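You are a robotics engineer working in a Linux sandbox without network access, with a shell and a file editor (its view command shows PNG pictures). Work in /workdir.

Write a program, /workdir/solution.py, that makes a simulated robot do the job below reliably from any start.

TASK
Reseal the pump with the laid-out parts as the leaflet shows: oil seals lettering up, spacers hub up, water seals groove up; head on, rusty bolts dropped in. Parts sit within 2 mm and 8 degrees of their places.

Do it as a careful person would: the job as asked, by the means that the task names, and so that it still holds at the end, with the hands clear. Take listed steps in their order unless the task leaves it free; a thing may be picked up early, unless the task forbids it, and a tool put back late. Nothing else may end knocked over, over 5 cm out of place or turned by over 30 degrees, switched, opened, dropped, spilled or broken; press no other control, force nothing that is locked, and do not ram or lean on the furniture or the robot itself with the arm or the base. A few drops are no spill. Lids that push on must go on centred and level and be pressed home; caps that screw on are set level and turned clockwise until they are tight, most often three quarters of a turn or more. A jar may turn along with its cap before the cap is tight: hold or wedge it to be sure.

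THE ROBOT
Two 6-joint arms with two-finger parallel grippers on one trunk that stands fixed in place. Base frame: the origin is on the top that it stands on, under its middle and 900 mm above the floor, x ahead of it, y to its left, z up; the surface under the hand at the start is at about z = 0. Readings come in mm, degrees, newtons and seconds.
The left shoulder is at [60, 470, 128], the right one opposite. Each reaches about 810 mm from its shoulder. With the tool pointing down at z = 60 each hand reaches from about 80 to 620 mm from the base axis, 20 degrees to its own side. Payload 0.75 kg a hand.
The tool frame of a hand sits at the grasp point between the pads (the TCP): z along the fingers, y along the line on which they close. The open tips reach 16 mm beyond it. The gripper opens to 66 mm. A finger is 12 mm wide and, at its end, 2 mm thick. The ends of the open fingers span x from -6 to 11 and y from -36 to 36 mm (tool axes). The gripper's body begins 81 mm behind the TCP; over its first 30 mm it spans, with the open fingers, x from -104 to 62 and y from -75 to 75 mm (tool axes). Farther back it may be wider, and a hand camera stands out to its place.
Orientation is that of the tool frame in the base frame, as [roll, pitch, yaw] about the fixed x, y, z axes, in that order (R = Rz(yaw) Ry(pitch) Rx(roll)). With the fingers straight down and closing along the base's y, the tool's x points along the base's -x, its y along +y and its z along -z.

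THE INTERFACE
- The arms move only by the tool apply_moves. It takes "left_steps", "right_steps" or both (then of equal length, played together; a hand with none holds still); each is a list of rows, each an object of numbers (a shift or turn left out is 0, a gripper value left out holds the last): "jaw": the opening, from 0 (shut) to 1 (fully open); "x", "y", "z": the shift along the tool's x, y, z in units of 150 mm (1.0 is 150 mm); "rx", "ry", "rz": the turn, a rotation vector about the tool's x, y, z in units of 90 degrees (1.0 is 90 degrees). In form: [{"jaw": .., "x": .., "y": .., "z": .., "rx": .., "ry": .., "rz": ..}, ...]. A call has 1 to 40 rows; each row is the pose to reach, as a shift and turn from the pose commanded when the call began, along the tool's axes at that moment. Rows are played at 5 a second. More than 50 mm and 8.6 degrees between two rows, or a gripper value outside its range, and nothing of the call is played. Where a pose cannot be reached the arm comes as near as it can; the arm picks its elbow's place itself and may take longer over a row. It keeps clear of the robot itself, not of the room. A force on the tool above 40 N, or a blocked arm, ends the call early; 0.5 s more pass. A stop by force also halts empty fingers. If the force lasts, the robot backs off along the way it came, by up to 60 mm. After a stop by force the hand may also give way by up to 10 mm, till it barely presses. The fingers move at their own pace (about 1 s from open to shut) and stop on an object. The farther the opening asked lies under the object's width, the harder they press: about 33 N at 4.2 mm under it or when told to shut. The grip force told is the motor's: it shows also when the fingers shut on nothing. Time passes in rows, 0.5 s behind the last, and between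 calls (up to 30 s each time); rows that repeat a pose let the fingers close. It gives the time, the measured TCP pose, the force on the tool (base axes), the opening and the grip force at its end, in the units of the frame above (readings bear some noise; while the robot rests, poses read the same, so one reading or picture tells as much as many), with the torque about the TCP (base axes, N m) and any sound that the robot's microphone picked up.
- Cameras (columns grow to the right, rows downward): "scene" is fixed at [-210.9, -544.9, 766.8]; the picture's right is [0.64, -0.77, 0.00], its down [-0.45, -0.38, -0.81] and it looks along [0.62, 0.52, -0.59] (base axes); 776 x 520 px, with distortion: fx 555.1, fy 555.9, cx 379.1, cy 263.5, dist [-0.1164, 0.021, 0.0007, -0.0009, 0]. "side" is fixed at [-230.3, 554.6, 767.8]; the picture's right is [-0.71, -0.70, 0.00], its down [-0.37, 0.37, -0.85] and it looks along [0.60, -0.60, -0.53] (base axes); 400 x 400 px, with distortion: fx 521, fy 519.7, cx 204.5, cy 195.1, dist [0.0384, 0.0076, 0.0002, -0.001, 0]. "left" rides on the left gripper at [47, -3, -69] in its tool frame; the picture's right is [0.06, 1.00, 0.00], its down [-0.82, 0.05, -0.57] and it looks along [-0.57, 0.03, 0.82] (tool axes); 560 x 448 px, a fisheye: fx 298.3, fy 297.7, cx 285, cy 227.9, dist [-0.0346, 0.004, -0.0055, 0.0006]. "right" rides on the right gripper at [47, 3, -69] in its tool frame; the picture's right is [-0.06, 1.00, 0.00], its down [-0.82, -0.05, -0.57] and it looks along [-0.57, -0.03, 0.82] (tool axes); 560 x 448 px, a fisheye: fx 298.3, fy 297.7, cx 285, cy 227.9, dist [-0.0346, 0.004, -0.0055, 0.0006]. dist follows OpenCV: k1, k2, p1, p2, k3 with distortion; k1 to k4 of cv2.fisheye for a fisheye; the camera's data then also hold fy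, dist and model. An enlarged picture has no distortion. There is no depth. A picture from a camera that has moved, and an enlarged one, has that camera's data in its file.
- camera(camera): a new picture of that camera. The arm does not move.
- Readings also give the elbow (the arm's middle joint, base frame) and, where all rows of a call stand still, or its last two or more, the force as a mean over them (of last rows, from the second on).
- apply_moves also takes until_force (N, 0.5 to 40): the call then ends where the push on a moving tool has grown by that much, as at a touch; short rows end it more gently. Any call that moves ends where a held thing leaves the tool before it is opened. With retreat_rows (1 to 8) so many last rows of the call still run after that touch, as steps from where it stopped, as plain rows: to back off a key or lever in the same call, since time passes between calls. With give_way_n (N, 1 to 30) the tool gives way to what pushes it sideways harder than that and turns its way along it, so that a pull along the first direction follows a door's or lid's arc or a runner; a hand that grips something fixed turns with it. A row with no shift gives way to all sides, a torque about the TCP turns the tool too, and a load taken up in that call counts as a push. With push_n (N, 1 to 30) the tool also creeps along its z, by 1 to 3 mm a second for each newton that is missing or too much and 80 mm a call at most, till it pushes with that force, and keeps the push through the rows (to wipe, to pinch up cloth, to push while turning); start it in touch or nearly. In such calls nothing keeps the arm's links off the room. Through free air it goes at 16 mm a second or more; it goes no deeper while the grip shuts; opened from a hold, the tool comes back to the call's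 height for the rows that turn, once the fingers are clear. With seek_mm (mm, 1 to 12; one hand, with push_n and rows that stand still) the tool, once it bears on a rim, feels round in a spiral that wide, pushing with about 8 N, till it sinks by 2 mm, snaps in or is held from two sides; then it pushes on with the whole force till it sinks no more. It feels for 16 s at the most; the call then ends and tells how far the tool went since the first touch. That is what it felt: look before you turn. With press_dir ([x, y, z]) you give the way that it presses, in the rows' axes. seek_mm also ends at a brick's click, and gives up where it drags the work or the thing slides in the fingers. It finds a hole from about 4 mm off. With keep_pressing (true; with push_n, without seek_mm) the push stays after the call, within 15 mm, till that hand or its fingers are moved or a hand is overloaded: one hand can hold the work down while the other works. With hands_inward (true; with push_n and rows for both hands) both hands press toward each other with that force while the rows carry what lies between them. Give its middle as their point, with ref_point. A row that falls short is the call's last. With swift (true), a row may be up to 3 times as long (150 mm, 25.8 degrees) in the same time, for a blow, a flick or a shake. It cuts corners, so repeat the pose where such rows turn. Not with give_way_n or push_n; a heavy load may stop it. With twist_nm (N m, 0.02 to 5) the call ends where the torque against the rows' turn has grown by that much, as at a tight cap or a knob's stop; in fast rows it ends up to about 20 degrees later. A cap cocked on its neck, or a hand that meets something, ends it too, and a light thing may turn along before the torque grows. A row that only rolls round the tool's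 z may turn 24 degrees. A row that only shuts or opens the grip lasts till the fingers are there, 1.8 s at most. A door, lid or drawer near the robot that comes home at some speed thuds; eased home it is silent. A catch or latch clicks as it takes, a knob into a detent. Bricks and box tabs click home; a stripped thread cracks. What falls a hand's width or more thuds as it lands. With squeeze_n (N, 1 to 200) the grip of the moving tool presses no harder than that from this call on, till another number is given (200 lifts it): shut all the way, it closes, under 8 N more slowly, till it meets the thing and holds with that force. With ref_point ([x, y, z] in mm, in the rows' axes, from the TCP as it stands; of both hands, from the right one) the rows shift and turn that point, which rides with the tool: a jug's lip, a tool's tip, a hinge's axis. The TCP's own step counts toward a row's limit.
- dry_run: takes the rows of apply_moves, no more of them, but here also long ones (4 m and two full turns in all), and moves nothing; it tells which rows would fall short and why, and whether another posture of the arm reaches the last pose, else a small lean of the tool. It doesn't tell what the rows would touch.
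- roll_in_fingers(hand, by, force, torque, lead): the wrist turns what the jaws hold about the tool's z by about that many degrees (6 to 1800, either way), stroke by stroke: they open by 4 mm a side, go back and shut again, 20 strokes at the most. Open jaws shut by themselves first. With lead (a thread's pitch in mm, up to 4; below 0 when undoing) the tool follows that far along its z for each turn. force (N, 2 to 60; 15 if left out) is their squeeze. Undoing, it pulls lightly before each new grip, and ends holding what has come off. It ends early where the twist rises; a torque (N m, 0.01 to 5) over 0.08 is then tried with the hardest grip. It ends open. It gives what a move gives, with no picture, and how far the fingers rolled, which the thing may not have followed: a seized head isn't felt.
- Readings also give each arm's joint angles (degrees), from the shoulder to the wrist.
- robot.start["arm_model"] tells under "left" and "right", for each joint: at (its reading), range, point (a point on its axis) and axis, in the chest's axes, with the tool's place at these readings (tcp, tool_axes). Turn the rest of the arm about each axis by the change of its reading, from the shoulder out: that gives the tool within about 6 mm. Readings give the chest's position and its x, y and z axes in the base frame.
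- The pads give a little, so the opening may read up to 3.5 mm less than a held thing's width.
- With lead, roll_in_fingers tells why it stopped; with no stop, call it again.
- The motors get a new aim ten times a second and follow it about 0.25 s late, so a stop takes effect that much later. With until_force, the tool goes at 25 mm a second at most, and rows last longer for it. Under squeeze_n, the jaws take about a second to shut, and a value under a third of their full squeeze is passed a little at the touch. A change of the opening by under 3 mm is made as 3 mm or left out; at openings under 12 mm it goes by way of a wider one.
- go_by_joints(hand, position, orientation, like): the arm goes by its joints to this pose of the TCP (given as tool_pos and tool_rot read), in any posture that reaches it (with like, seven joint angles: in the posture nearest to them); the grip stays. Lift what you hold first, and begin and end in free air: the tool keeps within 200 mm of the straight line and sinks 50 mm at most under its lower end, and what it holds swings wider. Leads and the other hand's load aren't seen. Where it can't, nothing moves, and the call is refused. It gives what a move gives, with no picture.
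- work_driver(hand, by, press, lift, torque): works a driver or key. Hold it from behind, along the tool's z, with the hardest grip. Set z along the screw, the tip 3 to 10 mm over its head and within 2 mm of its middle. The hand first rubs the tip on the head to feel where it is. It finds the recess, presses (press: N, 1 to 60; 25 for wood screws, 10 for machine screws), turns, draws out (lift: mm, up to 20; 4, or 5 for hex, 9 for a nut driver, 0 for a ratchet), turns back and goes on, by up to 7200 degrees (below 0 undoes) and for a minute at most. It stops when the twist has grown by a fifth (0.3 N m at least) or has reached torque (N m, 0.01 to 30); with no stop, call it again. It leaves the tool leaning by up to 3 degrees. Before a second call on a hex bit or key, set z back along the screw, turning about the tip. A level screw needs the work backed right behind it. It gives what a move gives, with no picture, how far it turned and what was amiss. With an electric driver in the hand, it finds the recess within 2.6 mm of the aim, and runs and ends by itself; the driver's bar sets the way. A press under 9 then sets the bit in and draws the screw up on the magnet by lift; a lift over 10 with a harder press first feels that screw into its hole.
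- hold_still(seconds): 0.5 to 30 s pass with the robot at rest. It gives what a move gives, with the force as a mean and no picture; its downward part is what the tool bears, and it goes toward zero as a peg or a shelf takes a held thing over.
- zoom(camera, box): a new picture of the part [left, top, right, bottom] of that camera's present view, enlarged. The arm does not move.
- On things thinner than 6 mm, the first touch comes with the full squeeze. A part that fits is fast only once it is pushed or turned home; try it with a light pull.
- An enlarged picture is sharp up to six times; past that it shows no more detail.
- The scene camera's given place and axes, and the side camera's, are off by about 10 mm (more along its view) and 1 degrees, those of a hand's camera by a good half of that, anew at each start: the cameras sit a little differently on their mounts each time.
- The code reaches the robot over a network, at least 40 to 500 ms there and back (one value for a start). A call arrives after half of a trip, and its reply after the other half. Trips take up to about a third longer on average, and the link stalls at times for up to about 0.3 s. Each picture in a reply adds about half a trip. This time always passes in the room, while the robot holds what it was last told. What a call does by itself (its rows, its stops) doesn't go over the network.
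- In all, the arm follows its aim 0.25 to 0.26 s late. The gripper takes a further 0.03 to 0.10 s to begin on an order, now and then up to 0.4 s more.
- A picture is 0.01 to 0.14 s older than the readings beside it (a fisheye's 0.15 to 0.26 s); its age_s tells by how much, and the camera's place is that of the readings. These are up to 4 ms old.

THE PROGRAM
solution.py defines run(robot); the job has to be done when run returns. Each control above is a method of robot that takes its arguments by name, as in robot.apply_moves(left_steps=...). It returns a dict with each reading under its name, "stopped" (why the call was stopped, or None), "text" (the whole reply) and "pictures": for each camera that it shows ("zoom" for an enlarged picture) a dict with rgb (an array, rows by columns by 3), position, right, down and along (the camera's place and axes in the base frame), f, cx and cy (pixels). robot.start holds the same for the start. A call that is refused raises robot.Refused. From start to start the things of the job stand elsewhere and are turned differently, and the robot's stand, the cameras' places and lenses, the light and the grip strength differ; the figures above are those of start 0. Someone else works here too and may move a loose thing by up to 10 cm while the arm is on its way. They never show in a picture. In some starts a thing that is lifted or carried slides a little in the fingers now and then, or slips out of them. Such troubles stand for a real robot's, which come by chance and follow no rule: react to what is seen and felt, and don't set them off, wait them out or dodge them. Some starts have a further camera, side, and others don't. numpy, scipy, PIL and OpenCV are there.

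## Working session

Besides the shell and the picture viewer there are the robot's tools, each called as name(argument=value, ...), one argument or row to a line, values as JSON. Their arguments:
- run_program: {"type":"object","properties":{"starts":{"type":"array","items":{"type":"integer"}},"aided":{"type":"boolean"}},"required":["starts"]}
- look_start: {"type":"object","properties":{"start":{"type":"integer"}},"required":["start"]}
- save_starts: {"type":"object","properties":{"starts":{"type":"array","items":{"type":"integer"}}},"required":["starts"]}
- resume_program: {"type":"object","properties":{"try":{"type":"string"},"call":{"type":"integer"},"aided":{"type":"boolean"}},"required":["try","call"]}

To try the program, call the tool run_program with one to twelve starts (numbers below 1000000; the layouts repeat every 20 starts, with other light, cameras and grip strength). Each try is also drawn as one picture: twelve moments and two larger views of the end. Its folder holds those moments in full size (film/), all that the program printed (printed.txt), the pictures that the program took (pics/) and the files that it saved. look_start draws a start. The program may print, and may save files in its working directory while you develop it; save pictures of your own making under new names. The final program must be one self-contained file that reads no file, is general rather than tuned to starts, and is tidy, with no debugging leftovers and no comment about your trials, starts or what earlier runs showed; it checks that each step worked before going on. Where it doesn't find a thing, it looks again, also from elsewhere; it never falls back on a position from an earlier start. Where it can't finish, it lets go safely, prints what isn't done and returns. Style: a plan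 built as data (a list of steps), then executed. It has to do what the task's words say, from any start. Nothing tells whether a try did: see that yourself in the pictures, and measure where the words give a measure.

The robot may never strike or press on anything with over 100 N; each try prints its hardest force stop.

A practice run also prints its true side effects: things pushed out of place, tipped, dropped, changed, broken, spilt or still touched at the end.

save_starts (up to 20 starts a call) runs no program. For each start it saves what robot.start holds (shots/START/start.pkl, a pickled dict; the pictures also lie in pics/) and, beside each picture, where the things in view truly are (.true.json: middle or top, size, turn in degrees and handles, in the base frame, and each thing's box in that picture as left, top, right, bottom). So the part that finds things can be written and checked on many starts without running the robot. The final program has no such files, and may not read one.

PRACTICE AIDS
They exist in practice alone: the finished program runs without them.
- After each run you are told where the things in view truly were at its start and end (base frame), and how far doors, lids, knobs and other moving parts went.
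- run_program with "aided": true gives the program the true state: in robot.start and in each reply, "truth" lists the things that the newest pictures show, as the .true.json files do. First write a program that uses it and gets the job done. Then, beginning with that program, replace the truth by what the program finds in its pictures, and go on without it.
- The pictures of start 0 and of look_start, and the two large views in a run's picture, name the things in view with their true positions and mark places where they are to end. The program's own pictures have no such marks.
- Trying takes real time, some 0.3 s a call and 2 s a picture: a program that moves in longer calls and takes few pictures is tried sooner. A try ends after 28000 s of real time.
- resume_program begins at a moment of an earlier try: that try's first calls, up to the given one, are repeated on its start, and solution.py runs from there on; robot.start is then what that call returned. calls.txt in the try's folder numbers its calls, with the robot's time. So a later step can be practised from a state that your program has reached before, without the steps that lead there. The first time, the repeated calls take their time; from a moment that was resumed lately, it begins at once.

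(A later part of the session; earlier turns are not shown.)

```bash
cd /workdir; cat dev/src/a_core.py
```

```text
import math
from collections import namedtuple
from functools import partial
from itertools import product

import cv2
import numpy as np
from scipy import ndimage
from scipy.spatial.transform import Rotation

UP = np.array([0.0, 0.0, 1.0])
EX, EY = np.eye(3)[:2]
HANDS = ("left", "right")


class Failed(Exception):
    """A step could not be done."""


class Lost(Failed):
    """A thing is not where it was thought to be; a new look round may help."""


# ---------------------------------------------------------------- geometry

def vec(*values):
    return np.array(values, float)


def norm(v):
    return float(np.linalg.norm(v))


def unit(v):
    v = np.asarray(v, float)
    return v / (np.linalg.norm(v, axis=-1, keepdims=True) + 1e-12)


def turn(rotvec):
    """Rotation matrix of a rotation vector in degrees."""
    return cv2.Rodrigues(np.radians(np.asarray(rotvec, float)))[0]


def turn_of(rot):
    return np.degrees(Rotation.from_matrix(rot).as_rotvec())


def rot_y(deg):
    c, s = math.cos(math.radians(deg)), math.sin(math.radians(deg))
    return np.array([[c, 0, s], [0, 1, 0], [-s, 0, c]])


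def rot_z(deg):
    c, s = math.cos(math.radians(deg)), math.sin(math.radians(deg))
    return np.array([[c, -s, 0], [s, c, 0], [0, 0, 1]])


def swing(a, b):
    """The least rotation that takes direction a to direction b."""
    axis = np.cross(unit(a), unit(b))
    return turn(unit(axis) * math.degrees(math.atan2(norm(axis), unit(a) @ unit(b))))


def angle_between(a, b):
    return math.degrees(math.acos(np.clip(unit(a) @ unit(b), -1, 1)))


def heading(v):
    return math.degrees(math.atan2(v[1], v[0]))


def wrap(deg):
    return (deg + 180) % 360 - 180


def nearest_rotation(m):
    u, _, vt = np.linalg.svd(m)
    return u @ vt


def attitude(yaw, lean=0.0):
    """Fingers down, the camera looking toward yaw; a positive lean raises the camera."""
    return rot_z(yaw) @ rot_y(180 + lean)


class Pose:
    """A rigid transform."""

    def __init__(self, p, rot):
        self.p, self.rot = np.asarray(p, float), np.asarray(rot, float)

    def __matmul__(self, other):
        return Pose(self.p + self.rot @ other.p, self.rot @ other.rot)

    def __call__(self, points):
        return np.asarray(points, float) @ self.rot.T + self.p

    def inv(self):
        return Pose(-self.rot.T @ self.p, self.rot.T)

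    def shifted(self, d):
        return Pose(self.p + d, self.rot)

    def toward(self, other, part):
        w = turn_of(self.rot.T @ other.rot)
        return Pose(self.p + part * (other.p - self.p), self.rot @ turn(part * w))


def pose_at(point, in_tool, rot):
    """The tool pose of this rotation that brings a point of the tool to a place."""
    return Pose(point - rot @ in_tool, rot)


class Kinematics:
    """An arm with a spherical wrist, its lengths taken from the robot's arm model."""

    JOINTS = [0, 1, 3, 4, 5, 6]

    def __init__(self, model, chest):
        axes = unit(np.array(model["axis"])[self.JOINTS])
        points = np.array(model["point"])[self.JOINTS] + chest
        link = Pose(np.zeros(3), np.eye(3))
        zero_axes, zero_points = [], []
        for axis, point, at in zip(axes, points, np.array(model["at"])[self.JOINTS]):
            zero_axes.append(link.rot @ axis)
            zero_points.append(link(point))
            back = turn(-at * axis)
            link = link @ Pose(point - back @ point, back)
        self.sign = np.round(np.sum(zero_axes, axis=1))
        self.range = np.array(model["range"])[self.JOINTS]
        self.shoulder = zero_points[1]
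        upper = zero_points[2] - self.shoulder
        self.upper = norm(upper)
        self.crank = math.degrees(math.atan2(upper[0], upper[2]))
        self.fore = norm(zero_points[4] - zero_points[2])
        self.hand = norm(link(np.array(model["tcp"]) + chest) - zero_points[4])

    def frames(self, q):
        """The elbow, the wrist and the tool's pose."""
        t = q * self.sign
        base = rot_z(t[0])
        elbow = self.shoulder + self.upper * (base @ rot_y(t[1] + self.crank))[:, 2]
        fore = base @ rot_y(t[1] + t[2])
        wrist = elbow + self.fore * fore[:, 2]
        rot = fore @ rot_z(t[3]) @ rot_y(t[4]) @ rot_z(t[5])
        return elbow, wrist, Pose(wrist + self.hand * rot[:, 2], rot)

    def forward(self, q):
        return self.frames(q)[2]

    def inverse(self, pose, near=None):
        """Joint angles with the wrist bent down (or nearest to `near`); None out of reach."""
        w = pose.p - self.hand * pose.rot[:, 2] - self.shoulder
        bend = (w @ w - self.upper ** 2 - self.fore ** 2) / (2 * self.upper * self.fore)
        if abs(bend) > 1:
            if near is None:
                return None
            bend = np.sign(bend)
        bend = math.acos(bend)
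        rise = math.atan2(math.hypot(w[0], w[1]), w[2]) - math.atan2(
            self.fore * math.sin(bend), self.upper + self.fore * math.cos(bend))
        t = [heading(w), math.degrees(rise) - self.crank, math.degrees(bend) + self.crank]
        m = (rot_z(t[0]) @ rot_y(t[1] + t[2])).T @ pose.rot
        t += [heading(m[:, 2]), math.degrees(math.acos(np.clip(m[2, 2], -1, 1))),
              heading((-m[2, 0], m[2, 1]))]
        q = np.array(t) * self.sign
        if near is None:
            return q
        other = q * [1, 1, 1, 1, -1, 1] + [0, 0, 0, 180, 0, 180]
        options = [near + wrap(o - near) for o in (q, other)]
        return min(options, key=lambda o: np.abs(o - near).sum())

    def jacobian(self, q, in_tool):
        """Shift of a point of the tool (mm) and the tool's turn, per degree of each joint."""
        here = self.forward(q)
        columns = []
        for d in np.eye(6) * 0.01:
            there = self.forward(q + d)
            spin = there.rot @ here.rot.T
            columns.append(np.r_[there(in_tool) - here(in_tool),
                                 np.degrees([spin[2, 1], spin[0, 2], spin[1, 0]])] * 100)
        return np.array(columns).T


# ---------------------------------------------------------------- pictures

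class Picture:
    """A hand camera's picture; its pose follows the arm's present calibration."""

    def __init__(self, data, arm):
        self.rgb = np.ascontiguousarray(data["rgb"])
        self.height, self.width = self.rgb.shape[:2]
        self.focal = vec(data["f"], data.get("fy", data["f"]))
        self.centre = vec(data["cx"], data["cy"])
        self.dist = np.array(data["dist"], float) if data.get("model") == "fisheye" else None
        axes = np.array([data["right"], data["down"], data["along"]], float).T
        self.given = Pose(data["position"], nearest_rotation(axes))
        self.arm, self.jaw, self.tool_read = arm, arm.jaw, arm.read_pose()
        self.locate()

    def locate(self):
        self.q = self.arm.joints_of_camera(self.given, self.tool_read)
        self.tool = self.arm.true_pose(self.q)
        self.camera = self.tool @ self.arm.mount

    def stretch(self, angle):
        k, a = self.dist, angle * angle
        return 1 + a * (k[0] + a * (k[1] + a * (k[2] + a * k[3])))

    def pixels(self, local):
        """Pixels of points given in the camera's frame."""
        if self.dist is None:
            return self.centre + self.focal * local[..., :2] / np.maximum(local[..., 2:], 1e-6)
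        r = np.hypot(local[..., 0], local[..., 1]) + 1e-12
        angle = np.minimum(np.arctan2(r, local[..., 2]), 1.25)
        return self.centre + self.focal * local[..., :2] * (angle * self.stretch(angle) / r)[..., None]

    def project(self, points):
        return self.pixels((np.asarray(points, float) - self.camera.p) @ self.camera.rot)

    def rays(self, uv):
        """Directions of pixels in the camera's frame."""
        xy = (np.asarray(uv, float) - self.centre) / self.focal
        if self.dist is None:
            return unit(np.concatenate([xy, np.ones_like(xy[..., :1])], -1))
        r = np.linalg.norm(xy, axis=-1, keepdims=True) + 1e-12
        angle = r
        for _ in range(8):
            angle = r / self.stretch(np.minimum(angle, 1.25))
        return np.concatenate([xy / r * np.sin(angle), np.cos(angle)], -1)

    def on_level(self, uv, z):
        d = self.rays(uv) @ self.camera.rot.T
        return self.camera.p + d * ((z - self.camera.p[2]) / d[..., 2])[..., None]

    def shows(self, uv, margin=0):
        inside = ((uv[..., 0] >= margin) & (uv[..., 0] <= self.width - 1 - margin)
                  & (uv[..., 1] >= margin) & (uv[..., 1] <= self.height - 1 - margin))
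        if self.dist is None:
            return inside
        return inside & (np.linalg.norm((uv - self.centre) / self.focal, axis=-1) < 0.93)

    def sample(self, image, uv):
        """Values of an image of this picture's size at a 2-D array of pixels."""
        uv = uv.astype(np.float32)
        return cv2.remap(image, uv[..., 0], uv[..., 1], cv2.INTER_LINEAR,
                         borderMode=cv2.BORDER_REPLICATE)

    def gray(self):
        return cv2.cvtColor(self.rgb.astype(np.float32), cv2.COLOR_RGB2GRAY)


# ---------------------------------------------------------------- the arm

OPEN, FULL_SQUEEZE = 66.0, 200
OUT_OF_REACH = "out of reach"
TIP = vec(2.8, 0.5, 16)  # the middle of the fingers' ends, in the tool's frame
WAIST, SHOULDER, ELBOW, FOREARM, WRIST, ROLL = range(6)
STIFFNESS = vec(0.75, 3.6, 3.8, 1.0, 1.5, 0.5)  # N m a degree


class Arm:
    """One arm: its calibration, its commanded pose and its moves, all in true coordinates."""

    def __init__(self, robot, hand):
        start = robot.start
        self.robot, self.hand, self.side = robot, hand, 1 if hand == "left" else -1
        self.kin = Kinematics(start["arm_model"][hand], np.array(start["chest position"]))
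        self.reading = start
        self.q = np.array(start[hand + "_joint angles"])[Kinematics.JOINTS]
        self.note(start)
        self.command, self.load, self.other = self.read_pose(), 0.0, None
        self.offset = np.zeros(6)
        camera = start["pictures"][hand]
        axes = nearest_rotation(np.array([camera["right"], camera["down"], camera["along"]]).T)
        self.given_mount = self.read_pose().inv() @ Pose(camera["position"], axes)
        self.given_bias = np.zeros(3)
        self.mount = self.given_mount
        self.lens = Picture(camera, self)

    def read_pose(self):
        rot = Rotation.from_euler("xyz", self.reading[self.hand + "_tool_rot"], degrees=True)
        return Pose(self.reading[self.hand + "_tool_pos"], rot.as_matrix())

    def note(self, reading):
        self.reading = reading
        self.jaw = reading[self.hand + "_gripper_width"]
        near = np.array(reading[self.hand + "_joint angles"])[Kinematics.JOINTS]
        self.q = self.kin.inverse(self.read_pose(), near)

    def joints_of_camera(self, given, tool_read):
        pose = given.shifted(-self.given_bias) @ self.given_mount.inv()
        return self.kin.inverse(pose, self.kin.inverse(tool_read, self.q))

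    def true_pose(self, q=None):
        return self.kin.forward((self.q if q is None else q) + self.offset)

    def joints(self, pose, near=None):
        """Joint readings at which the tool truly has this pose."""
        q = self.kin.inverse(pose, None if near is None else near + self.offset)
        return None if q is None else q - self.offset

    def margin(self, q):
        """Degrees that this posture keeps from the joints' limits and from singular postures."""
        if q is None:
            return -99.0
        limits = min((q - self.kin.range[:, 0]).min(), (self.kin.range[:, 1] - q).min())
        return min(limits, q[2] - self.kin.crank - 10, abs(q[4]) - 12)

    def strain(self, q):
        """How ill a posture suits fine work; infinite if it cannot be taken."""
        if self.margin(q) < 3 or q[ELBOW] < 42:
            return math.inf
        return (max(0, 62 - q[ELBOW]) + 0.4 * max(0, abs(q[FOREARM]) - 55) + max(0, 30 - q[WRIST])
                + 0.1 * max(0, abs(q[ROLL]) - 90) + 0.3 * max(0, q[WRIST] - 110))

    def look(self):
        data = self.robot.camera(camera=self.hand)["pictures"][self.hand]
        return self.seen(data)

    def zoom(self, points, margin=0.0):
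        """An enlarged picture round these points."""
        points = np.atleast_2d(points)
        camera = self.true_pose() @ self.mount
        uv = self.lens.pixels(camera.inv()(points))
        pad = margin * self.lens.focal[0] / norm(points.mean(0) - camera.p)
        half = min(max((uv.max(0) - uv.min(0)).max() / 2 + pad, 42), 200)
        size = vec(self.lens.width, self.lens.height)
        middle = np.clip((uv.max(0) + uv.min(0)) / 2, half, size - half)
        box = [int(round(v)) for v in np.r_[middle - half, middle + half]]
        return self.seen(self.robot.zoom(camera=self.hand, box=box)["pictures"]["zoom"])

    def seen(self, data):
        picture = Picture(data, self)
        self.q = picture.q
        return picture

    def play(self, poses, jaws, **options):
        """Send commanded poses as rows, in as few calls as the limits allow; gives why it stopped."""
        queue, last = [], self.command
        for pose, jaw in zip(poses, jaws):
            count = math.ceil(max(norm(pose.p - last.p) / 48, norm(turn_of(last.rot.T @ pose.rot)) / 8, 1))
            queue += [(last.toward(pose, (k + 1) / count), jaw) for k in range(count)]
            last = pose
        stopped = None
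        while queue and not stopped:
            rows = []
            for pose, jaw in queue[:40]:
                step = self.command.inv() @ pose
                spin = turn_of(step.rot)
                if norm(spin) > 150:
                    break
                row = dict(zip(("x", "y", "z", "rx", "ry", "rz"),
                               map(float, np.r_[step.p / 150, spin / 90])))
                if jaw is not None:
                    row["jaw"] = float(np.clip(jaw / OPEN, 0, 1))
                rows.append(row)
            self.note(self.robot.apply_moves(**{self.hand + "_steps": rows}, **options))
            self.command, queue = queue[len(rows) - 1][0], queue[len(rows):]
            stopped = self.reading["stopped"] or (OUT_OF_REACH in self.reading["text"] and OUT_OF_REACH)
        if self.reading["stopped"]:  # a stop changes the commands of both arms
            self.other.take_command()
        if stopped:
            self.take_command()
        return stopped

    def droop(self, q):
        """How far each joint hangs behind its command by gravity, and trails it by friction."""
        elbow, wrist, tool = self.kin.frames(q)
        t = q * self.kin.sign
        fore = rot_z(t[0]) @ rot_y(t[1] + t[2])
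        out = (elbow - self.kin.shoulder) @ rot_z(t[0])[:, 0] / self.kin.upper
        lever = np.cross(UP, tool.rot[:, 2])
        roll, pitch = lever @ fore[:, 2], lever @ (fore @ rot_z(t[3]))[:, 1]
        sag = vec(0, -0.56 - 0.84 * out, -0.48, 0.37 * roll, -0.18 * pitch, 0)
        friction = vec(0.14, 0.5 + 0.48 * abs(out), 0.38, 0.13, 0.16, 0.1)
        if self.load:
            extra = self.load * self.kin.jacobian(q, TIP)[2] * 57.3 / 1000 / STIFFNESS
            sag, friction = sag + extra, friction + 0.3 * np.abs(extra)
        return sag, friction

    def take_command(self):
        """Give an absolute command for the present posture, so that the commanded pose is known."""
        pose = self.kin.forward(self.q + self.droop(self.q)[0])
        angles = Rotation.from_matrix(pose.rot).as_euler("xyz", degrees=True)
        try:
            self.note(self.robot.go_by_joints(hand=self.hand, position=pose.p.tolist(), orientation=angles.tolist(),
                                              like=self.reading[self.hand + "_joint angles"]))
        except self.robot.Refused:
            pose = self.read_pose()
        self.command = pose

    def steps(self, start, goal, pace, straight):
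        """Joint angles from start to goal, along a line in space or in the joints."""
        a, b = self.kin.forward(start), self.kin.forward(goal)
        count = max(1, math.ceil(norm(b.p - a.p) / pace))
        while True:
            path = [start]
            for k in range(1, count + 1):
                q = start + (goal - start) * k / count
                path.append(self.kin.inverse(a.toward(b, k / count), q) if straight else q)
            poses = [self.kin.forward(q) for q in path]
            most = max(max(norm(v.p - u.p) / pace, norm(turn_of(u.rot.T @ v.rot)) / 5)
                       for u, v in zip(poses, poses[1:]))
            if most <= 1.001:
                return path[1:]
            count = math.ceil(count * most)

    def follow(self, legs, jaw=None, rest=1, **options):
        """Go through legs of (joint angles, mm a row, straight).

        A joint that moves is led by its friction; one that stands keeps its command.
        """
        path, commands = [self.q], []
        for goal, pace, straight in legs:
            path += self.steps(path[-1], goal, pace, straight)
        sag, friction = self.droop(self.q)
        lead = np.clip(self.kin.inverse(self.command, self.q) - self.q - sag, -friction - 0.3, friction + 0.3)
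        for before, q in zip(path, path[1:]):
            sag, friction = self.droop(q)
            moving = np.clip((q - before) / 0.04, -1, 1)
            lead = friction * moving + (1 - np.abs(moving)) * lead
            commands.append(self.kin.forward(q + sag + lead))
        commands += commands[-1:] * rest
        return self.play(commands, [jaw] * len(commands), **options)

    def move(self, *poses, pace=25.0, **options):
        """Go in straight lines through true poses."""
        legs, q = [], self.q
        for pose in poses:
            q = self.joints(pose, q)
            legs.append((q, pace, True))
        return self.follow(legs, **options)

    def route(self, goal, height, pace=35.0):
        """Legs that rise, swing over at this height of the fingertips, and come down to a true pose."""
        if self.joints(goal) is None:
            raise Failed("%s is out of the %s arm's reach" % (np.round(goal.p), self.hand))
        legs = [(self.joints(self.true_pose().shifted(8 * UP), self.q), 4, True)] if self.load else []
        for pose, near in ((self.true_pose(), self.q), (goal, None)):
            rise = max(0.0, height - pose(TIP)[2])
            while rise > 5 and self.margin(self.joints(pose.shifted(rise * UP))) < 0:
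                rise -= 5
            legs.append((self.joints(pose.shifted(rise * UP), near), pace, near is not None))
        return legs + [(self.joints(goal), pace * 0.6, True)]

    def travel(self, goal, height, **options):
        return self.follow(self.route(goal, height), **options)

    def grip(self, width, squeeze=FULL_SQUEEZE):
        self.play([self.command] * 2, [width] * 2, squeeze_n=squeeze)

    def relax(self):
        """Stay in place, and press on nothing."""
        self.play([self.kin.forward(self.q + self.droop(self.q)[0])] * 2, [None] * 2)

    def lacking(self, point, target):
        """Turns of shoulder, forearm and wrist that bring a point of the tool to a target, and their mm."""
        joints, turns = [SHOULDER, FOREARM, WRIST], np.zeros(6)
        slopes = self.kin.jacobian(self.q + self.offset, point)[:3]
        for _ in range(2):
            turns[joints] += np.linalg.solve(slopes[:, joints], target - self.true_pose(self.q + turns)(point))
        return turns, turns * np.linalg.norm(slopes, axis=0), slopes

    def above(self, pose, height):
        """Joint angles from which the shoulder alone lowers the tool by this height to a pose."""
        q = self.joints(pose, self.q)
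        q[SHOULDER] += height / self.kin.jacobian(q, TIP)[2, SHOULDER]
        return q

    def align(self, point, target, within, tries=6):
        """Aim the wrist so that the shoulder alone will lower a point of the tool onto a target.

        The joints stick and slip, so each try backs off by a degree and lands anew.
        """
        extra = np.zeros(6)
        for _ in range(tries):
            turns, miss, slopes = self.lacking(point, target)
            if math.hypot(miss[FOREARM], miss[WRIST]) < within:
                break
            wanted = np.isin(np.arange(6), (FOREARM, WRIST)) & (np.abs(miss) > 0.6 * within)
            goal = self.q + wanted * turns
            back = wanted * np.where(slopes[2] > -0.3, 0.8, -0.8)
            self.follow([(goal + back, 25, False), (goal + wanted * extra, 2, False)])
            extra = np.clip(extra + 0.6 * wanted * (goal - self.q), -0.5, 0.5)

    def lower(self, point, z, pace=3.0, urges=0, **options):
        """Bring a point of the tool to a level by the shoulder alone, urging it on where it stays higher."""
        def shoulder_turn():
            miss = z - self.true_pose()(point)[2]
            return np.eye(6)[SHOULDER] * miss / self.kin.jacobian(self.q, point)[2, SHOULDER]

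        self.follow([(self.q + shoulder_turn(), pace, False)], **options)
        for _ in range(urges):
            if self.true_pose()(point)[2] > z + 0.6:
                aim = self.kin.forward(self.kin.inverse(self.command, self.q) + 0.8 * shoulder_turn())
                self.play([aim] * 2, [None] * 2)

    def drag(self, point, target, pace=1.5):
        """Draw a point of the tool to a target by shoulder and wrist alone, which keeps it bearing down."""
        return self.follow([(self.q + self.lacking(point, target)[0], pace, False)], rest=2)

    def rub(self, point, target, spin, reach):
        """Bear down and rock the wrist to and fro: only while a load slides can the soft waist bring it to a target."""
        joints, turns = [SHOULDER, FOREARM, WRIST, ROLL], np.zeros(6)
        slopes = self.kin.jacobian(self.q + self.offset, point)[[0, 1, 2, 5]]
        turns[joints] = np.linalg.solve(slopes[:, joints], np.r_[target - self.true_pose()(point), spin])
        stroke = np.eye(6)[WRIST] * reach / radial(slopes[:, WRIST])
        self.follow([(self.q + turns + way * stroke, 1.5, False) for way in (-1, 1, -1, 1, 0)], rest=2)

    def rise(self, height, pace=8.0, **options):
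        return self.move(self.true_pose().shifted(height * UP), pace=pace, **options)


# ---------------------------------------------------------------- self-calibration

def skew(v):
    return np.cross(np.eye(3), v[..., None, :])


def find_features(picture):
    gray = (255 * (picture.gray() / 255) ** 0.6).astype(np.uint8)
    gray = cv2.resize(gray, None, fx=2, fy=2, interpolation=cv2.INTER_CUBIC)
    sift = cv2.SIFT_create(nfeatures=1500, contrastThreshold=0.012)
    keys, codes = sift.detectAndCompute(gray, cv2.resize(picture.arm.open_view, None, fx=2, fy=2))
    uv = (np.array([k.pt for k in keys]) + 0.25) / 2 - 0.5
    return picture.rays(uv), np.sqrt(codes / codes.sum(1, keepdims=True))


def feature_tracks(pictures):
    """Lists of (picture index, ray) that show one and the same spot of the room."""
    features = [find_features(p) for p in pictures]
    parent = {}

    def root(key):
        while parent.setdefault(key, key) != key:
            key = parent[key]
        return key

    for i, (rays_i, codes_i) in enumerate(features):
        for j, (rays_j, codes_j) in enumerate(features[:i]):
            likeness = codes_i @ codes_j.T
            best = likeness.argmax(1)
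            top = np.sqrt(np.maximum(1 - np.partition(likeness, -2, axis=1)[:, -2:], 0))
            a = np.flatnonzero(top[:, 1] < 0.78 * top[:, 0])
            b = best[a]
            one, two = pictures[i].camera, pictures[j].camera
            plane = unit(np.cross(two.p - one.p, rays_i[a] @ one.rot.T))
            fits = np.abs(np.sum(plane * (rays_j[b] @ two.rot.T), 1)) < 0.22
            a, b = a[fits], b[fits]
            if len(a) < 14:
                continue
            _, inlier = cv2.findEssentialMat(
                rays_i[a, :2] / rays_i[a, 2:], rays_j[b, :2] / rays_j[b, 2:], np.eye(3),
                cv2.RANSAC, 0.999, 0.003)
            if inlier is not None and inlier.sum() >= 14:
                for k in np.flatnonzero(inlier):
                    parent[root((i, a[k]))] = root((j, b[k]))
    groups = {}
    for key in list(parent):
        groups.setdefault(root(key), []).append(key)
    return [[(i, features[i][0][k]) for i, k in group] for group in groups.values()
            if len(group) >= 3 and len({i for i, _ in group}) == len(group)]


def crossing(origins, directions):
    """The point nearest to some rays, and how well they fix it."""
    across = np.eye(3) - directions[:, :, None] * directions[:, None, :]
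    total = across.sum(0) + 1e-9 * np.eye(3)
    return np.linalg.solve(total, np.einsum("nij,nj->i", across, origins)), np.linalg.eigvalsh(total)[0]


def open_view(pictures):
    """The part of a hand camera's pictures that its own dark fingers leave free."""
    bright = np.percentile([p.gray() for p in pictures], 85, axis=0)
    return cv2.erode(np.uint8(bright > 0.4 * np.percentile(bright, 80)), np.ones((11, 11)))


def fit_given_mount(arm, pictures):
    """How the camera's given place relates to the tool's reading."""
    rots = [p.tool_read.rot.T @ p.given.rot for p in pictures]
    rows = [np.c_[p.tool_read.rot, np.eye(3)] for p in pictures] + [0.2 * np.eye(6)[3:]]
    gaps = [p.given.p - p.tool_read.p for p in pictures] + [np.zeros(3)]
    x = np.linalg.lstsq(np.vstack(rows), np.concatenate(gaps), rcond=None)[0]
    arm.given_mount, arm.given_bias = Pose(x[:3], nearest_rotation(np.mean(rots, 0))), x[3:]
    arm.mount = arm.given_mount


def calibrate(arms, pictures):
    """Bundle adjustment of the joints' zero errors and the cameras' mounts; gives the spots."""
    for arm in arms:
        own = [p for p in pictures if p.arm is arm]
        arm.open_view, arm.offset = open_view(own), np.zeros(6)
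        fit_given_mount(arm, own)
    for picture in pictures:
        picture.locate()
    tracks, spots = [], []
    for track in feature_tracks(pictures):
        spot, strength = crossing(np.array([pictures[i].camera.p for i, _ in track]),
                                  np.array([pictures[i].camera.rot @ ray for i, ray in track]))
        if strength > 0.02:
            tracks.append(track)
            spots.append(spot)
    if len(tracks) < 60:
        raise Lost("too few features to calibrate the hand cameras")
    spots = np.array(spots)
    view = np.array([i for track in tracks for i, _ in track])
    spot = np.array([k for k, track in enumerate(tracks) for _ in track])
    ray = np.array([r for track in tracks for _, r in track])
    spread = np.r_[np.tile([2, 2, 2, 6, 2, 2, 6, 6, 8, 0.5, 0.5, 0.5], len(arms)),
                   np.tile([0.2, 0.2, 0.2, 0.03, 0.03, 0.03], len(pictures))]
    x = np.zeros(len(spread))
    first = 12 * len(arms)
    for scale in (30, 20, 10, 10, 5, 5, 3, 2, 1.5, 1, 1, 0.7, 0.7, 0.5, 0.5, 0.5, 0.5, 0.5):
        places, rots = [], []
        slopes = np.zeros((len(pictures), 6, len(x)))
        for i, picture in enumerate(pictures):
            k, arm, own = 12 * arms.index(picture.arm), picture.arm, slice(first + 6 * i, first + 6 * i + 6)
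            places.append(picture.camera.p + x[own][:3])
            rots.append(turn(x[own][3:]) @ picture.camera.rot)
            slopes[i, :, k:k + 6] = arm.kin.jacobian(picture.q + arm.offset, arm.mount.p)
            slopes[i, :3, k + 6:k + 9] = slopes[i, 3:, k + 9:k + 12] = picture.tool.rot
            slopes[i, :, own] = np.eye(6)
        to_spot = spots[spot] - np.array(places)[view]
        d, seen = unit(to_spot), np.einsum("nij,nj->ni", np.array(rots)[view], ray)
        error = 300 * (d - seen)
        miss = np.linalg.norm(error, axis=1)
        weight = 3 / np.sqrt(1 + (miss / scale) ** 2)[:, None, None]
        by_spot = (300 * weight * (np.eye(3) - d[:, :, None] * d[:, None, :])
                   / np.linalg.norm(to_spot, axis=1)[:, None, None])
        by_x = np.concatenate([-by_spot, np.radians(300) * weight * skew(seen)], 2) @ slopes[view]
        error = error[:, :, None] * weight
        own = np.tile(1e-5 * np.eye(3), (len(spots), 1, 1))
        mixed, pull = np.zeros((len(spots), 3, len(x))), np.zeros((len(spots), 3, 1))
        for total, term in ((own, by_spot), (mixed, by_x), (pull, error)):
            np.add.at(total, spot, by_spot.transpose(0, 2, 1) @ term)
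        inverse = np.linalg.inv(own)
        flat, shared = by_x.reshape(-1, len(x)), mixed.reshape(-1, len(x))
        step = np.linalg.solve(
            flat.T @ flat - shared.T @ (inverse @ mixed).reshape(-1, len(x)) + np.diag(spread ** -2),
            shared.T @ (inverse @ pull).ravel() - flat.T @ error.ravel() - x / spread ** 2)
        spots -= (inverse @ (pull + mixed @ step[:, None]))[:, :, 0]
        x += step
        for k, arm in enumerate(arms):
            part = x[12 * k:12 * k + 12]
            arm.offset = part[:6].copy()
            arm.mount = Pose(arm.given_mount.p + part[6:9], turn(part[9:]) @ arm.given_mount.rot)
        for picture in pictures:
            picture.locate()
    if np.median(miss) > 0.8:
        raise Lost("the hand cameras' pictures do not agree")
    good = np.bincount(spot, miss > 1, len(spots)) == 0
    return spots[good]


SURVEY = [  # x, y toward the hand's own side, z, yaw toward that side, lean, sideways lean
    (390, 240, 210, 0, 25, 0),
    (330, 130, 130, 50, 0, 0),
    (260, 120, 200, 20, 20, -15),
    (260, 20, 160, -60, 5, 0),
    (370, 60, 150, -110, -5, -10),
    (420, 20, 140, -45, -15, 0),
    (490, 120, 150, -20, -5, -10),
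    (470, 200, 200, -80, 10, -15),
    (400, 200, 240, -130, 15, 10),
    (400, 160, 260, -30, -5, 20),
]


def survey_poses(arm, round_number):
    dx, dy, dz, dyaw = ((0, 0, 0, 0), (-30, 40, 10, 15), (-15, 70, 25, -20))[round_number % 3]
    for x, y, z, yaw, lean, sideways in SURVEY:
        yield Pose((x + dx, arm.side * (y + dy), z + dz),
                   attitude(arm.side * (yaw + dyaw), lean) @ turn((arm.side * sideways, 0, 0)))


def park(arm):
    arm.travel(Pose((270, arm.side * 420, 240), attitude(-arm.side * 15)), 200)
```

```bash
cd /workdir; cat dev/src/b_edges.py dev/src/c_parts.py dev/src/d_map.py
```

```text
# ---------------------------------------------------------------- fitting outlines to pictures

class Outline:
    """Points of a thing's edges, with tangents, outward directions and expected contrast.

    contrast is 1 where the inside is darker, -1 where it is lighter, 0 where either may be.
    """

    def __init__(self, points, tangents, outward, visible=True, contrast=0, group=0):
        count = len(points)
        self.points = np.asarray(points, float)
        self.tangents = np.broadcast_to(tangents, (count, 3))
        self.outward = np.broadcast_to(outward, (count, 3))
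        self.visible = np.broadcast_to(visible, count).copy()
        self.contrast = np.broadcast_to(contrast, count)
        self.group = np.broadcast_to(group, count)

    @staticmethod
    def join(parts, pose=None):
        whole = Outline(*(np.concatenate([getattr(p, name) for p in parts]) for name in (
            "points", "tangents", "outward", "visible", "contrast", "group")))
        if pose is not None:
            whole.points = pose(whole.points)
            whole.tangents, whole.outward = whole.tangents @ pose.rot.T, whole.outward @ pose.rot.T
        return whole

    def in_picture(self, picture):
        """Pixels of the points and the outward normals there."""
        uv = picture.project(self.points)
        along = unit(picture.project(self.points + 0.1 * self.tangents) - uv)
        normal = along[:, ::-1] * [1, -1]
        out = picture.project(self.points + 0.1 * self.outward) - uv
        return uv, normal * np.where(np.sum(normal * out, 1) < 0, -1, 1)[:, None]


def spokes(count):
    angle = np.arange(count) * 2 * math.pi / count
    return np.c_[np.cos(angle), np.sin(angle), np.zeros(count)]


def circle(centre, radius, count, hole=False, **options):
    """A level circle; for a hole, its outside is toward the centre."""
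    out = spokes(count)
    return Outline(centre + radius * out, out[:, [1, 0, 2]] * [-1, 1, 0], -out if hole else out, **options)


def segment(a, b, outward, count, **options):
    a, b = np.asarray(a, float), np.asarray(b, float)
    return Outline(a + ((np.arange(count) + 0.5) / count)[:, None] * (b - a), unit(b - a), outward, **options)


def at_level(points, eye, z):
    """Where the lines of sight to these points cross a level."""
    return eye + (points - eye) * ((z - eye[2]) / (points[..., 2] - eye[2]))[..., None]


def edge_channels(picture):
    """Brightness on a scale that evens out shade, and yellowness."""
    if not hasattr(picture, "channels"):
        rgb = cv2.GaussianBlur(picture.rgb.astype(np.float32), (0, 0), 0.8)
        green, blue = rgb[..., 1], rgb[..., 2]
        picture.channels = np.dstack([rgb.mean(2), (green - blue) / (green + blue + 25)])
    return picture.channels


def edge_profiles(picture, outline, reach, yellow):
    """How well an edge fits at each whole offset along each point's normal."""
    uv, normal = outline.in_picture(picture)
    offsets = np.arange(-reach - 3, reach + 4)
    tangent = normal[:, ::-1] * [1, -1]
    grid = uv[:, None] + offsets[:, None] * normal[:, None]
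    values = np.mean([picture.sample(edge_channels(picture), grid + k * tangent[:, None])
                      for k in (-3, -1.5, 0, 1.5, 3)], 0)
    slope = values[:, 3:-1] - values[:, 1:-3] + 0.5 * (values[:, 4:] - values[:, :-4])
    level = ndimage.maximum_filter1d(values[..., 0], 15, axis=1)[:, 2:-2] + 12
    light = slope[..., 0] / level
    contrast = outline.contrast[:, None]
    strength = np.where(contrast == 0, np.abs(light), light * contrast)
    if yellow:
        strength = np.hypot(np.maximum(strength, 0), yellow * slope[..., 1])
    return uv, normal, strength, outline.visible & picture.shows(uv, 5)


def edge_points(picture, outline, reach, yellow, least):
    """The picture's edges nearest to an outline: pixels, normals and weights."""
    uv, normal, strength, usable = edge_profiles(picture, outline, reach, yellow)
    inner = strength[:, 1:-1]
    peak = (inner >= strength[:, :-2]) & (inner > strength[:, 2:]) & (inner > least)
    offsets = np.arange(-reach, reach + 1)
    merit = peak * np.sqrt(np.abs(inner)) * np.exp(-0.5 * (offsets / (0.7 * reach)) ** 2)
    rows, best = np.arange(len(uv)), merit.argmax(1)
    a, b, c = (strength[rows, best + k] for k in range(3))
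    offset = offsets[best] + np.clip(0.5 * (a - c) / np.minimum(a - 2 * b + c, -1e-9), -0.5, 0.5)
    weight = usable * peak[rows, best] * np.minimum(1, np.abs(b) / (3 * least))
    return uv + offset[:, None] * normal, normal, weight, usable


class Fit:
    """The pose near a rough one that lays an outline on the pictures' edges, and the share found there.

    spread tells how far three shifts and three turns, along the given axes, may be off.
    """

    def __init__(self, pictures, outline, rough, spread, axes=np.eye(3), reaches=(14, 8, 5, 3), yellow=0.0,
                 least=0.05):
        def placed(values):
            return Pose(rough.p + axes @ values[:3], turn(axes @ values[3:]) @ rough.rot)

        def misses(values):
            move = placed(values) @ placed(origin).inv()
            uv = np.concatenate([p.project(move(o.points)) for p, o in zip(pictures, outlines)])
            return np.sum((uv - target) * normal, 1)

        x, spread = np.zeros(6), np.array(spread, float)
        for reach in reaches:
            origin = x
            outlines = [outline(placed(x), p) for p in pictures]
            found = [edge_points(p, o, reach, yellow, least) for p, o in zip(pictures, outlines)]
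            target, normal, weight, usable = (np.concatenate(v) for v in zip(*found))
            base = misses(x)
            slopes = np.array([(misses(x + 0.01 * d) - base) * 100 for d in np.eye(6)]).T
            for scale in np.geomspace(reach / 2, max(0.6, reach / 6), 6):
                miss = base + slopes @ (x - origin)
                w = weight / (1 + (miss / scale) ** 2) ** 2 / 4
                information = slopes.T @ (w[:, None] * slopes) + np.diag(spread ** -2)
                x = x - np.linalg.solve(information, slopes.T @ (w * miss) + x / spread ** 2)
        self.pose = placed(x)
        self.hit, self.usable = weight * (np.abs(base + slopes @ (x - origin)) < 2), usable
        self.group = np.concatenate([o.group for o in outlines])
        self.deviation = np.sqrt(np.diag(np.linalg.inv(information)))
        self.share = self.hit.sum() / max(usable.sum(), 10)

    def share_of(self, group):
        mine = self.group == group
        return self.hit[mine].sum() / max(self.usable[mine].sum(), 3)

    def evidence(self, group):
        """Points of a group that were found, less those that should show and don't."""
        mine = self.group == group
        return 2 * self.hit[mine].sum() - self.usable[mine].sum()


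def gradients(picture, step):
    """Shade-free brightness and yellowness gradients of the picture shrunk by a whole factor."""
    cache = picture.__dict__.setdefault("gradients", {})
    if step not in cache:
        small = cv2.GaussianBlur(edge_channels(picture), (0, 0), 0.6 * step)[::step, ::step].copy()
        small[..., 0] = np.log(small[..., 0] + 12)
        cache[step] = [cv2.Sobel(small, cv2.CV_32F, 1 - k, k) / 4 for k in (0, 1)]
    return cache[step]


def shift_scores(picture, outline, reach, step, yellow=0.0, cap=0.15):
    """How well an outline fits when shifted over a square of pixels; also the shifts."""
    uv, normal = outline.in_picture(picture)
    count = math.ceil(reach / step)
    border = 2 * count + 1
    gx, gy = (np.pad(g, ((border, border), (border, border), (0, 0))) for g in gradients(picture, step))
    total = np.zeros((2 * count + 1, 2 * count + 1), np.float32)
    used = np.flatnonzero(outline.visible & picture.shows(uv, -reach))
    for k in used:
        u, v = np.round(uv[k] / step).astype(int) + border
        window = np.s_[v - count:v + count + 1, u - count:u + count + 1]
        (nx, ny), contrast = normal[k], outline.contrast[k]
        across = nx * gx[window] + ny * gy[window]
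        along = np.abs(nx * gy[window] - ny * gx[window])
        value = (across[..., 0] * contrast if contrast else np.abs(across[..., 0])) - along[..., 0]
        if yellow:
            value = value + yellow * (np.abs(across[..., 1]) - along[..., 1])
        total += np.clip(value / cap, -0.5, 1)
    return total / max(len(used), 10), np.arange(-count, count + 1) * step


def best_match(picture, outline, roughs, reach, step, **options):
    """Of some rough poses, each shifted level by up to reach mm, the one that suits best; also its score."""
    matches = []
    for rough in roughs:
        scale = picture.focal[0] / norm(rough.p - picture.camera.p)
        scores, shifts = shift_scores(picture, outline(rough, picture), reach * scale, step, **options)
        row, column = np.unravel_index(scores.argmax(), scores.shape)
        moved = picture.on_level(picture.project(rough.p) + [shifts[column], shifts[row]], rough.p[2])
        matches.append((Pose(moved, rough.rot), float(scores.max())))
    return max(matches, key=lambda match: match[1])
# ---------------------------------------------------------------- the parts' shapes

PLUNGER_RADIUS = 5.95
PLUNGER_STOP = 14.0  # how far a plunger that is pushed in stands out of the pump
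PLUNGERS = vec((0, -30, 14.5), (0, 0, 21.5), (0, 30, 18))
HOLES = vec((22, -54, 0), (22, 54, 0), (-22, -54, 0), (-22, 54, 0), (-22, 0, 0))
HOLE_RADIUS = 3.0
BOSS_HEIGHT, BOSS_RADIUS, BOSS_BORE = 24.0, 6.1, 3.4
PLATE_HEIGHT = 5.0
HEAD_HEIGHT = 58.0
BOLT_LENGTH = 37.0  # from the middle of its head
STANDING_HEIGHT = 10.0  # of a bolt's head above its boss when its tip is on the pump's top

# Rings as stacked tubes: the outer wall and the bore, each from (radius, z) up to (radius, z).
TUBES = {
    "oil seal": vec([[(10.0, 0.1), (10.0, 4.55)], [(6.0, 0.0), (5.92, 4.35)]]),
    "water seal": vec([[(9.8, 0.0), (10.5, 5.3)], [(6.3, 0.0), (5.96, 4.8)]]),
    "spacer": vec([[(12.9, 0.1), (12.95, 2.9)], [(6.5, 0.0), (6.65, 2.7)]],
                  [[(9.25, 2.95), (9.2, 8.1)], [(7.85, 2.95), (7.92, 8.1)]]),
}
GROOVE = vec((9.58, 5.3), (7.42, 5.2))


def radial(points):
    return np.hypot(points[..., 0], points[..., 1])


def hidden_by(tubes, points, eye):
    """Which points are hidden from an eye above by upright tubes round the origin."""
    hidden = np.zeros(len(points), bool)
    for foot, top in tubes.transpose(0, 2, 1, 3):
        for (outer, z), (inner, _) in np.linspace(foot, top, 9):
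            r = radial(at_level(points, eye, z))
            hidden |= (z > points[:, 2] + 0.6) & (r < outer - 0.05) & (r > inner + 0.05)
    return hidden


def ring_outline(shape, pose, picture, feet=True, plunger=None, count=48):
    """A ring's rims; group 0 is its contour, 1 its bore's contour, 2 the creases, 3 the groove.

    A dark ring's foot is lost in its own shadow where it lies on something. A plunger, given by its
    top, hides what lies behind it.
    """
    eye, tubes = pose.inv()(picture.camera.p), TUBES[shape]
    dark = 0 if shape == "spacer" else 1
    facing = spokes(count) @ eye
    parts = []
    for level, tube in enumerate(tubes):
        for hole, wall in enumerate(tube):
            flare = (wall[1, 0] - wall[0, 0]) / (wall[1, 1] - wall[0, 1])
            wall_seen = (facing > wall[0, 0] + flare * eye[2]) != hole
            for top, (radius, z) in enumerate(wall):
                rim = circle(z * UP, radius, count, hole)
                contour = (wall_seen != top) & (level == 0)
                rim.visible = (wall_seen | (top == 1)) & ~hidden_by(tubes, rim.points, eye)
                if dark:
                    rim.visible &= contour & (feet or top == 1)
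                rim.contrast, rim.group = contour * dark, np.where(contour, hole, 2)
                parts.append(rim)
    if shape == "water seal":
        parts += [circle(z * UP, radius, count, hole, contrast=1, group=3) for hole, (radius, z) in enumerate(GROOVE)]
    whole = Outline.join(parts, pose)
    if plunger is not None:
        for z in plunger[2] - np.arange(0, 22, 1.5):
            behind = radial(at_level(whole.points, picture.camera.p, z) - plunger) < PLUNGER_RADIUS + 0.7
            whole.visible = whole.visible & ~(behind & (z > whole.points[:, 2] - 1.5))
    return whole


def tube_flanks(radius, foot, top, eye, count, **options):
    """The two straight sides of an upright cylinder round the origin."""
    toward = unit(eye * [1, 1, 0])
    near = min(radius / max(radial(eye), 1e-6), 1.0)
    sides = [near * toward + k * math.sqrt(1 - near ** 2) * np.cross(UP, toward) for k in (1, -1)]
    return [segment(radius * s + foot * UP, radius * s + top * UP, s, count, visible=near < 0.8, **options)
            for s in sides]


def tube_end(radius, z, way, eye, count, **options):
    """The part of a cylinder's end, facing up (way 1) or down, that lies on its contour."""
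    rim = circle(z * UP, radius, count, **options)
    rim.visible = (spokes(count) @ eye > radius) != (way * (eye[2] - z) > 0)
    return rim


def bolt_outline(pose, picture):
    """A bolt's contour; group 0 is its shank, 1 its head, 2 its tip, 3 the last of its shank."""
    eye = pose.inv()(picture.camera.p)
    shank = (tube_flanks(3.0, -14, -4, eye, 6, contrast=1) + tube_flanks(2.8, -25, -14, eye, 7, contrast=1)
             + tube_flanks(2.8, 1 - BOLT_LENGTH, -25, eye, 8, contrast=1, group=3)
             + [tube_end(2.55, 0.2 - BOLT_LENGTH, -1, eye, 36, contrast=1, group=2)])
    head = tube_flanks(5.0, -2.8, 2.5, eye, 6, contrast=1, group=1)
    ends = [tube_end(4.7, 2.95, 1, eye, 32, contrast=1, group=1), tube_end(4.95, -3, -1, eye, 32, contrast=1, group=1)]
    for part in shank:
        part.visible = part.visible & (radial(at_level(part.points, eye, -3)) > (5.5 if eye[2] > -3 else 0))
    ends[1].visible &= np.abs(ends[1].points @ np.cross(UP, unit(eye * [1, 1, 0]))) > 3.4
    return Outline.join(shank + head + ends, pose)


def boss_outline(pose, picture):
    return Outline.join([circle(0 * UP, BOSS_BORE, 36, contrast=1), circle(0 * UP, BOSS_RADIUS, 36, group=1)], pose)


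def filled_boss_outline(height, pose, picture):
    """The near side of a boss, and a bolt in it whose head is at this height above it."""
    eye = pose.inv()(picture.camera.p)
    rim, neck = circle(0 * UP, BOSS_RADIUS, 48), tube_end(4.95, height, -1, eye, 32, contrast=1)
    rim.visible = spokes(48) @ eye > 0.2 * radial(eye)
    parts = ([rim, neck, tube_end(4.7, height + 5.95, 1, eye, 32, contrast=1)] + tube_flanks(6.5, -9, -1, eye, 6)
             + tube_flanks(5.0, height + 0.2, height + 5.5, eye, 6, contrast=1))
    if height:
        neck.visible &= np.abs(neck.points @ np.cross(UP, unit(eye * [1, 1, 0]))) > 3.4
        parts += tube_flanks(3.0, 1, height - 5, eye, 6, contrast=1) + [tube_end(BOSS_BORE, 0, -1, eye, 24, contrast=1)]
    return Outline.join(parts, pose)


def plunger_outline(pose, picture, length=10.0):
    """The face, the chamfer's foot and the flanks of a plunger."""
    eye = pose.inv()(picture.camera.p)
    parts = [circle(0 * UP, 5.16, 36), circle(-0.8 * UP, PLUNGER_RADIUS, 36, group=1)]
    if length > 2:
        parts += tube_flanks(PLUNGER_RADIUS, -length, -1, eye, 10, group=2)
    return Outline.join(parts, pose)


def pump_outline(pose, picture, plungers=PLUNGERS):
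    """The pump's bolt holes (groups 0 to 4) and the faces of its plungers."""
    return Outline.join([circle(hole, HOLE_RADIUS, 24, contrast=1, group=k) for k, hole in enumerate(HOLES)]
                        + [circle(top, 5.16, 24, group=5) for top in plungers], pose)


def gap_to_head(points, boss_height=BOSS_HEIGHT):
    """How far points in the head's frame lie outside its towers, its pipe and its bosses."""
    x, y, z = np.moveaxis(points, -1, 0)
    tower = np.hypot(x, np.minimum(np.abs(y), np.abs(np.abs(y) - 30)))
    boss = np.min([radial(points - hole) for hole in HOLES], 0)
    gaps = [np.maximum(tower - radius, z - top) for radius, top in ((16, 19), (13, 46), (11, HEAD_HEIGHT))]
    gaps += [np.maximum(np.hypot(x, z - 38) - 11, np.abs(y) - 67), np.maximum(boss - 6.5, z - boss_height - 0.5)]
    return np.min(gaps, 0)


def behind_head(points, eye):
    """Which points of the head its upper parts hide from an eye above."""
    return np.any([(gap_to_head(at_level(points, eye, z)) < 0) & (z > points[:, 2] + 0.5) for z in range(6, 60, 3)], 0)


def head_outline(pose, picture):
    """The holes of the head's bosses (groups 0 to 4), the bosses' rims (5) and its plate's contour (6)."""
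    eye = pose.inv()(picture.camera.p)
    parts = [circle(hole + BOSS_HEIGHT * UP, BOSS_BORE, 24, contrast=1, group=k) for k, hole in enumerate(HOLES)]
    parts += [circle(hole + BOSS_HEIGHT * UP, BOSS_RADIUS, 24, group=5) for hole in HOLES]
    for out, reach, half in ((EX, 29, 60), (-EX, 29, 60), (EY, 66, 23), (-EY, 66, 23)):
        middle = reach * out + (0 if eye @ out > reach else PLATE_HEIGHT) * UP
        along = half * np.cross(UP, out)
        parts.append(segment(middle - along, middle + along, out, int(half / 1.5), group=6))
    whole = Outline.join(parts)
    whole.visible = ~behind_head(whole.points, eye)
    return Outline.join([whole], pose)
# ---------------------------------------------------------------- the map of the bench

def peaks(score, least, apart):
    """Indices of the local maxima of a score, the best first."""
    tops = np.argwhere((score == ndimage.maximum_filter(score, 5)) & (score > least))
    kept = []
    for top in tops[np.argsort(-score[tuple(tops.T)])][:400]:
        if all(norm(top - other) > apart for other in kept):
            kept.append(top)
    return kept


def shifted_image(image, offset):
    """The image's values at each pixel plus an offset (row, column)."""
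    move = np.float32([[1, 0, -offset[1]], [0, 1, -offset[0]]])
    return cv2.warpAffine(image, move, image.shape[::-1], borderMode=cv2.BORDER_REPLICATE)


def round_about(image, radius, rank):
    """Of 16 values on a circle round each pixel, the one of this rank."""
    values = np.array([shifted_image(image, radius * spoke) for spoke in spokes(16)])
    return np.partition(values, rank, axis=0)[rank]


def box_kernel(half_length, half_width, yaw, reach):
    x, y = np.mgrid[-reach:reach + 1, -reach:reach + 1]
    along, across = (np.dstack([x, y]) @ rot_z(yaw)[:2, :2]).transpose(2, 0, 1)
    return np.float32(np.clip(half_length + 0.5 - np.abs(along), 0, 1) * np.clip(half_width + 0.5 - np.abs(across), 0, 1))


class Map:
    """The bench top from above, a pixel a millimetre, as the median of hand-camera pictures."""

    LOW, HIGH = vec(70, -400), vec(680, 480)

    def __init__(self, pictures, z=3.0, low=LOW, high=HIGH):
        self.low = np.floor(low)
        x, y = np.mgrid[self.low[0]:high[0], self.low[1]:high[1]]
        grid = np.dstack([x, y, np.full_like(x, z)])
        layers = np.full((len(pictures),) + x.shape + (3,), np.inf, np.float16)
        self.views = np.zeros(x.shape, int)
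        for layer, picture in zip(layers, pictures):
            uv, sight = picture.project(grid), grid - picture.camera.p
            seen = (picture.shows(uv) & (unit(sight)[..., 2] < -0.6)
                    & (picture.sample(picture.arm.open_view, uv) > 0))
            if seen.sum() > 500:
                values = np.log(picture.sample(picture.rgb, uv)[seen] + 8.0)
                layer[seen] = values - np.median(values, 0)
                self.views += seen
        layers.sort(0)
        middle = [np.take_along_axis(layers, k[None, ..., None], 0)[0].astype(np.float32)
                  for k in (np.maximum(self.views - 1, 0) // 2, self.views // 2)]
        self.colour = np.nan_to_num(np.mean(middle, 0), posinf=0)
        self.dark = -self.colour.mean(2)
        self.yellow = cv2.GaussianBlur(self.colour[..., 1] - self.colour[..., 2], (0, 0), 1)

    def place(self, index):
        return np.r_[self.low + index, 0]

    def rings(self, image, wall, outside, least):
        score = round_about(image, wall, 3) - round_about(image, outside, 9)
        return [(self.place(i), score[tuple(i)]) for i in peaks(score, least, 14)]

    def seals(self):
        """Places and scores of what may be seals, the likeliest first."""
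        return self.rings(cv2.GaussianBlur(self.dark, (0, 0), 0.8), 8.2, 13.5, 0.3)

    def spacers(self):
        return self.rings(self.yellow, 10.0, 17.0, 0.08)

    def bolts(self):
        """Middles, scores and headings of short, dark, rusty bars."""
        dark = cv2.GaussianBlur(self.dark, (0, 0), 1.0)
        rust = cv2.GaussianBlur(self.colour[..., 0] - self.colour[..., 2], (0, 0), 1.0)
        best, way = np.zeros_like(dark), np.zeros_like(dark)
        for yaw in range(0, 180, 6):
            along, across = rot_z(yaw).T[:2]
            ridge = dark - np.maximum(shifted_image(dark, 8 * across), shifted_image(dark, -8 * across))
            line = np.sort([shifted_image(ridge, s * along) for s in np.linspace(-16, 16, 9)], 0)[:6].mean(0)
            beyond = np.maximum(*(np.minimum(shifted_image(ridge, 25 * s), shifted_image(ridge, 31 * s))
                                  for s in (along, -along)))
            red = np.mean([shifted_image(rust, s * along) for s in np.linspace(-16, 16, 9)], 0)
            score = (line - 0.7 * np.maximum(beyond, 0)) * np.clip(red / 0.12, 0, 1)
            way[score > best] = yaw
            best = np.maximum(best, score)
        return [(self.place(i), best[tuple(i)], self.thick_end(i, way[tuple(i)])) for i in peaks(best, 0.25, 18)]

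    def thick_end(self, index, yaw):
        """Of a heading and its opposite, the one toward which a bar ends thicker."""
        def thickness(way):
            flanks = [index + rot_z(way)[:2, :2] @ spot for spot in product(range(12, 22), (-5, -4, 4, 5))]
            return ndimage.map_coordinates(self.dark, np.transpose(flanks), order=1).sum()

        return max(yaw, yaw + 180, key=thickness)

    def rectangle(self, image, length, width, yaws):
        """Middle, heading and score of the rectangle that stands out most from what is round it."""
        small, best = cv2.resize(image, None, fx=0.5, fy=0.5, interpolation=cv2.INTER_AREA), (None, 0, 0)
        reach = int(math.hypot(length, width) / 4) + 8
        for yaw in yaws:
            inner, outer = (box_kernel(length / 4 + k, width / 4 + k, yaw, reach) for k in (0, 5))
            score = cv2.filter2D(small, -1, inner / inner.sum() - (outer - inner) / (outer - inner).sum(),
                                 borderType=cv2.BORDER_CONSTANT)
            top = np.unravel_index(score.argmax(), score.shape)
            if score[top] > best[2]:
                best = (self.place(2 * np.array(top) + 0.5), yaw, float(score[top]))
        return best

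    def head(self):
        return self.rectangle(np.clip(self.yellow, 0, 0.3) / 0.3, 58, 132, range(-90, 90, 3))

    def pump(self):
        return self.rectangle(np.clip(self.dark - 0.25, 0, 0.4) / 0.4, 130, 190, range(-30, 31, 3))

    def taken(self):
        """Where something other than the bare top shows; stains have no sharp edges."""
        smooth, window = cv2.GaussianBlur(self.colour, (0, 0), 1.0), np.ones((5, 5))
        edges = (cv2.dilate(smooth, window) - cv2.erode(smooth, window)).max(2) > 0.3
        edges &= ndimage.minimum_filter(self.views, 9) > 0
        odd = (np.ptp(smooth, axis=2) > 0.25) | (self.dark > 0.8) | (self.dark < -0.38)
        solid = ndimage.binary_propagation(edges, mask=edges | odd) | (self.views == 0)
        solid = ndimage.binary_fill_holes(ndimage.binary_closing(solid, iterations=2, border_value=1))
        return ndimage.binary_opening(ndimage.binary_erosion(solid, border_value=1), border_value=1)
```

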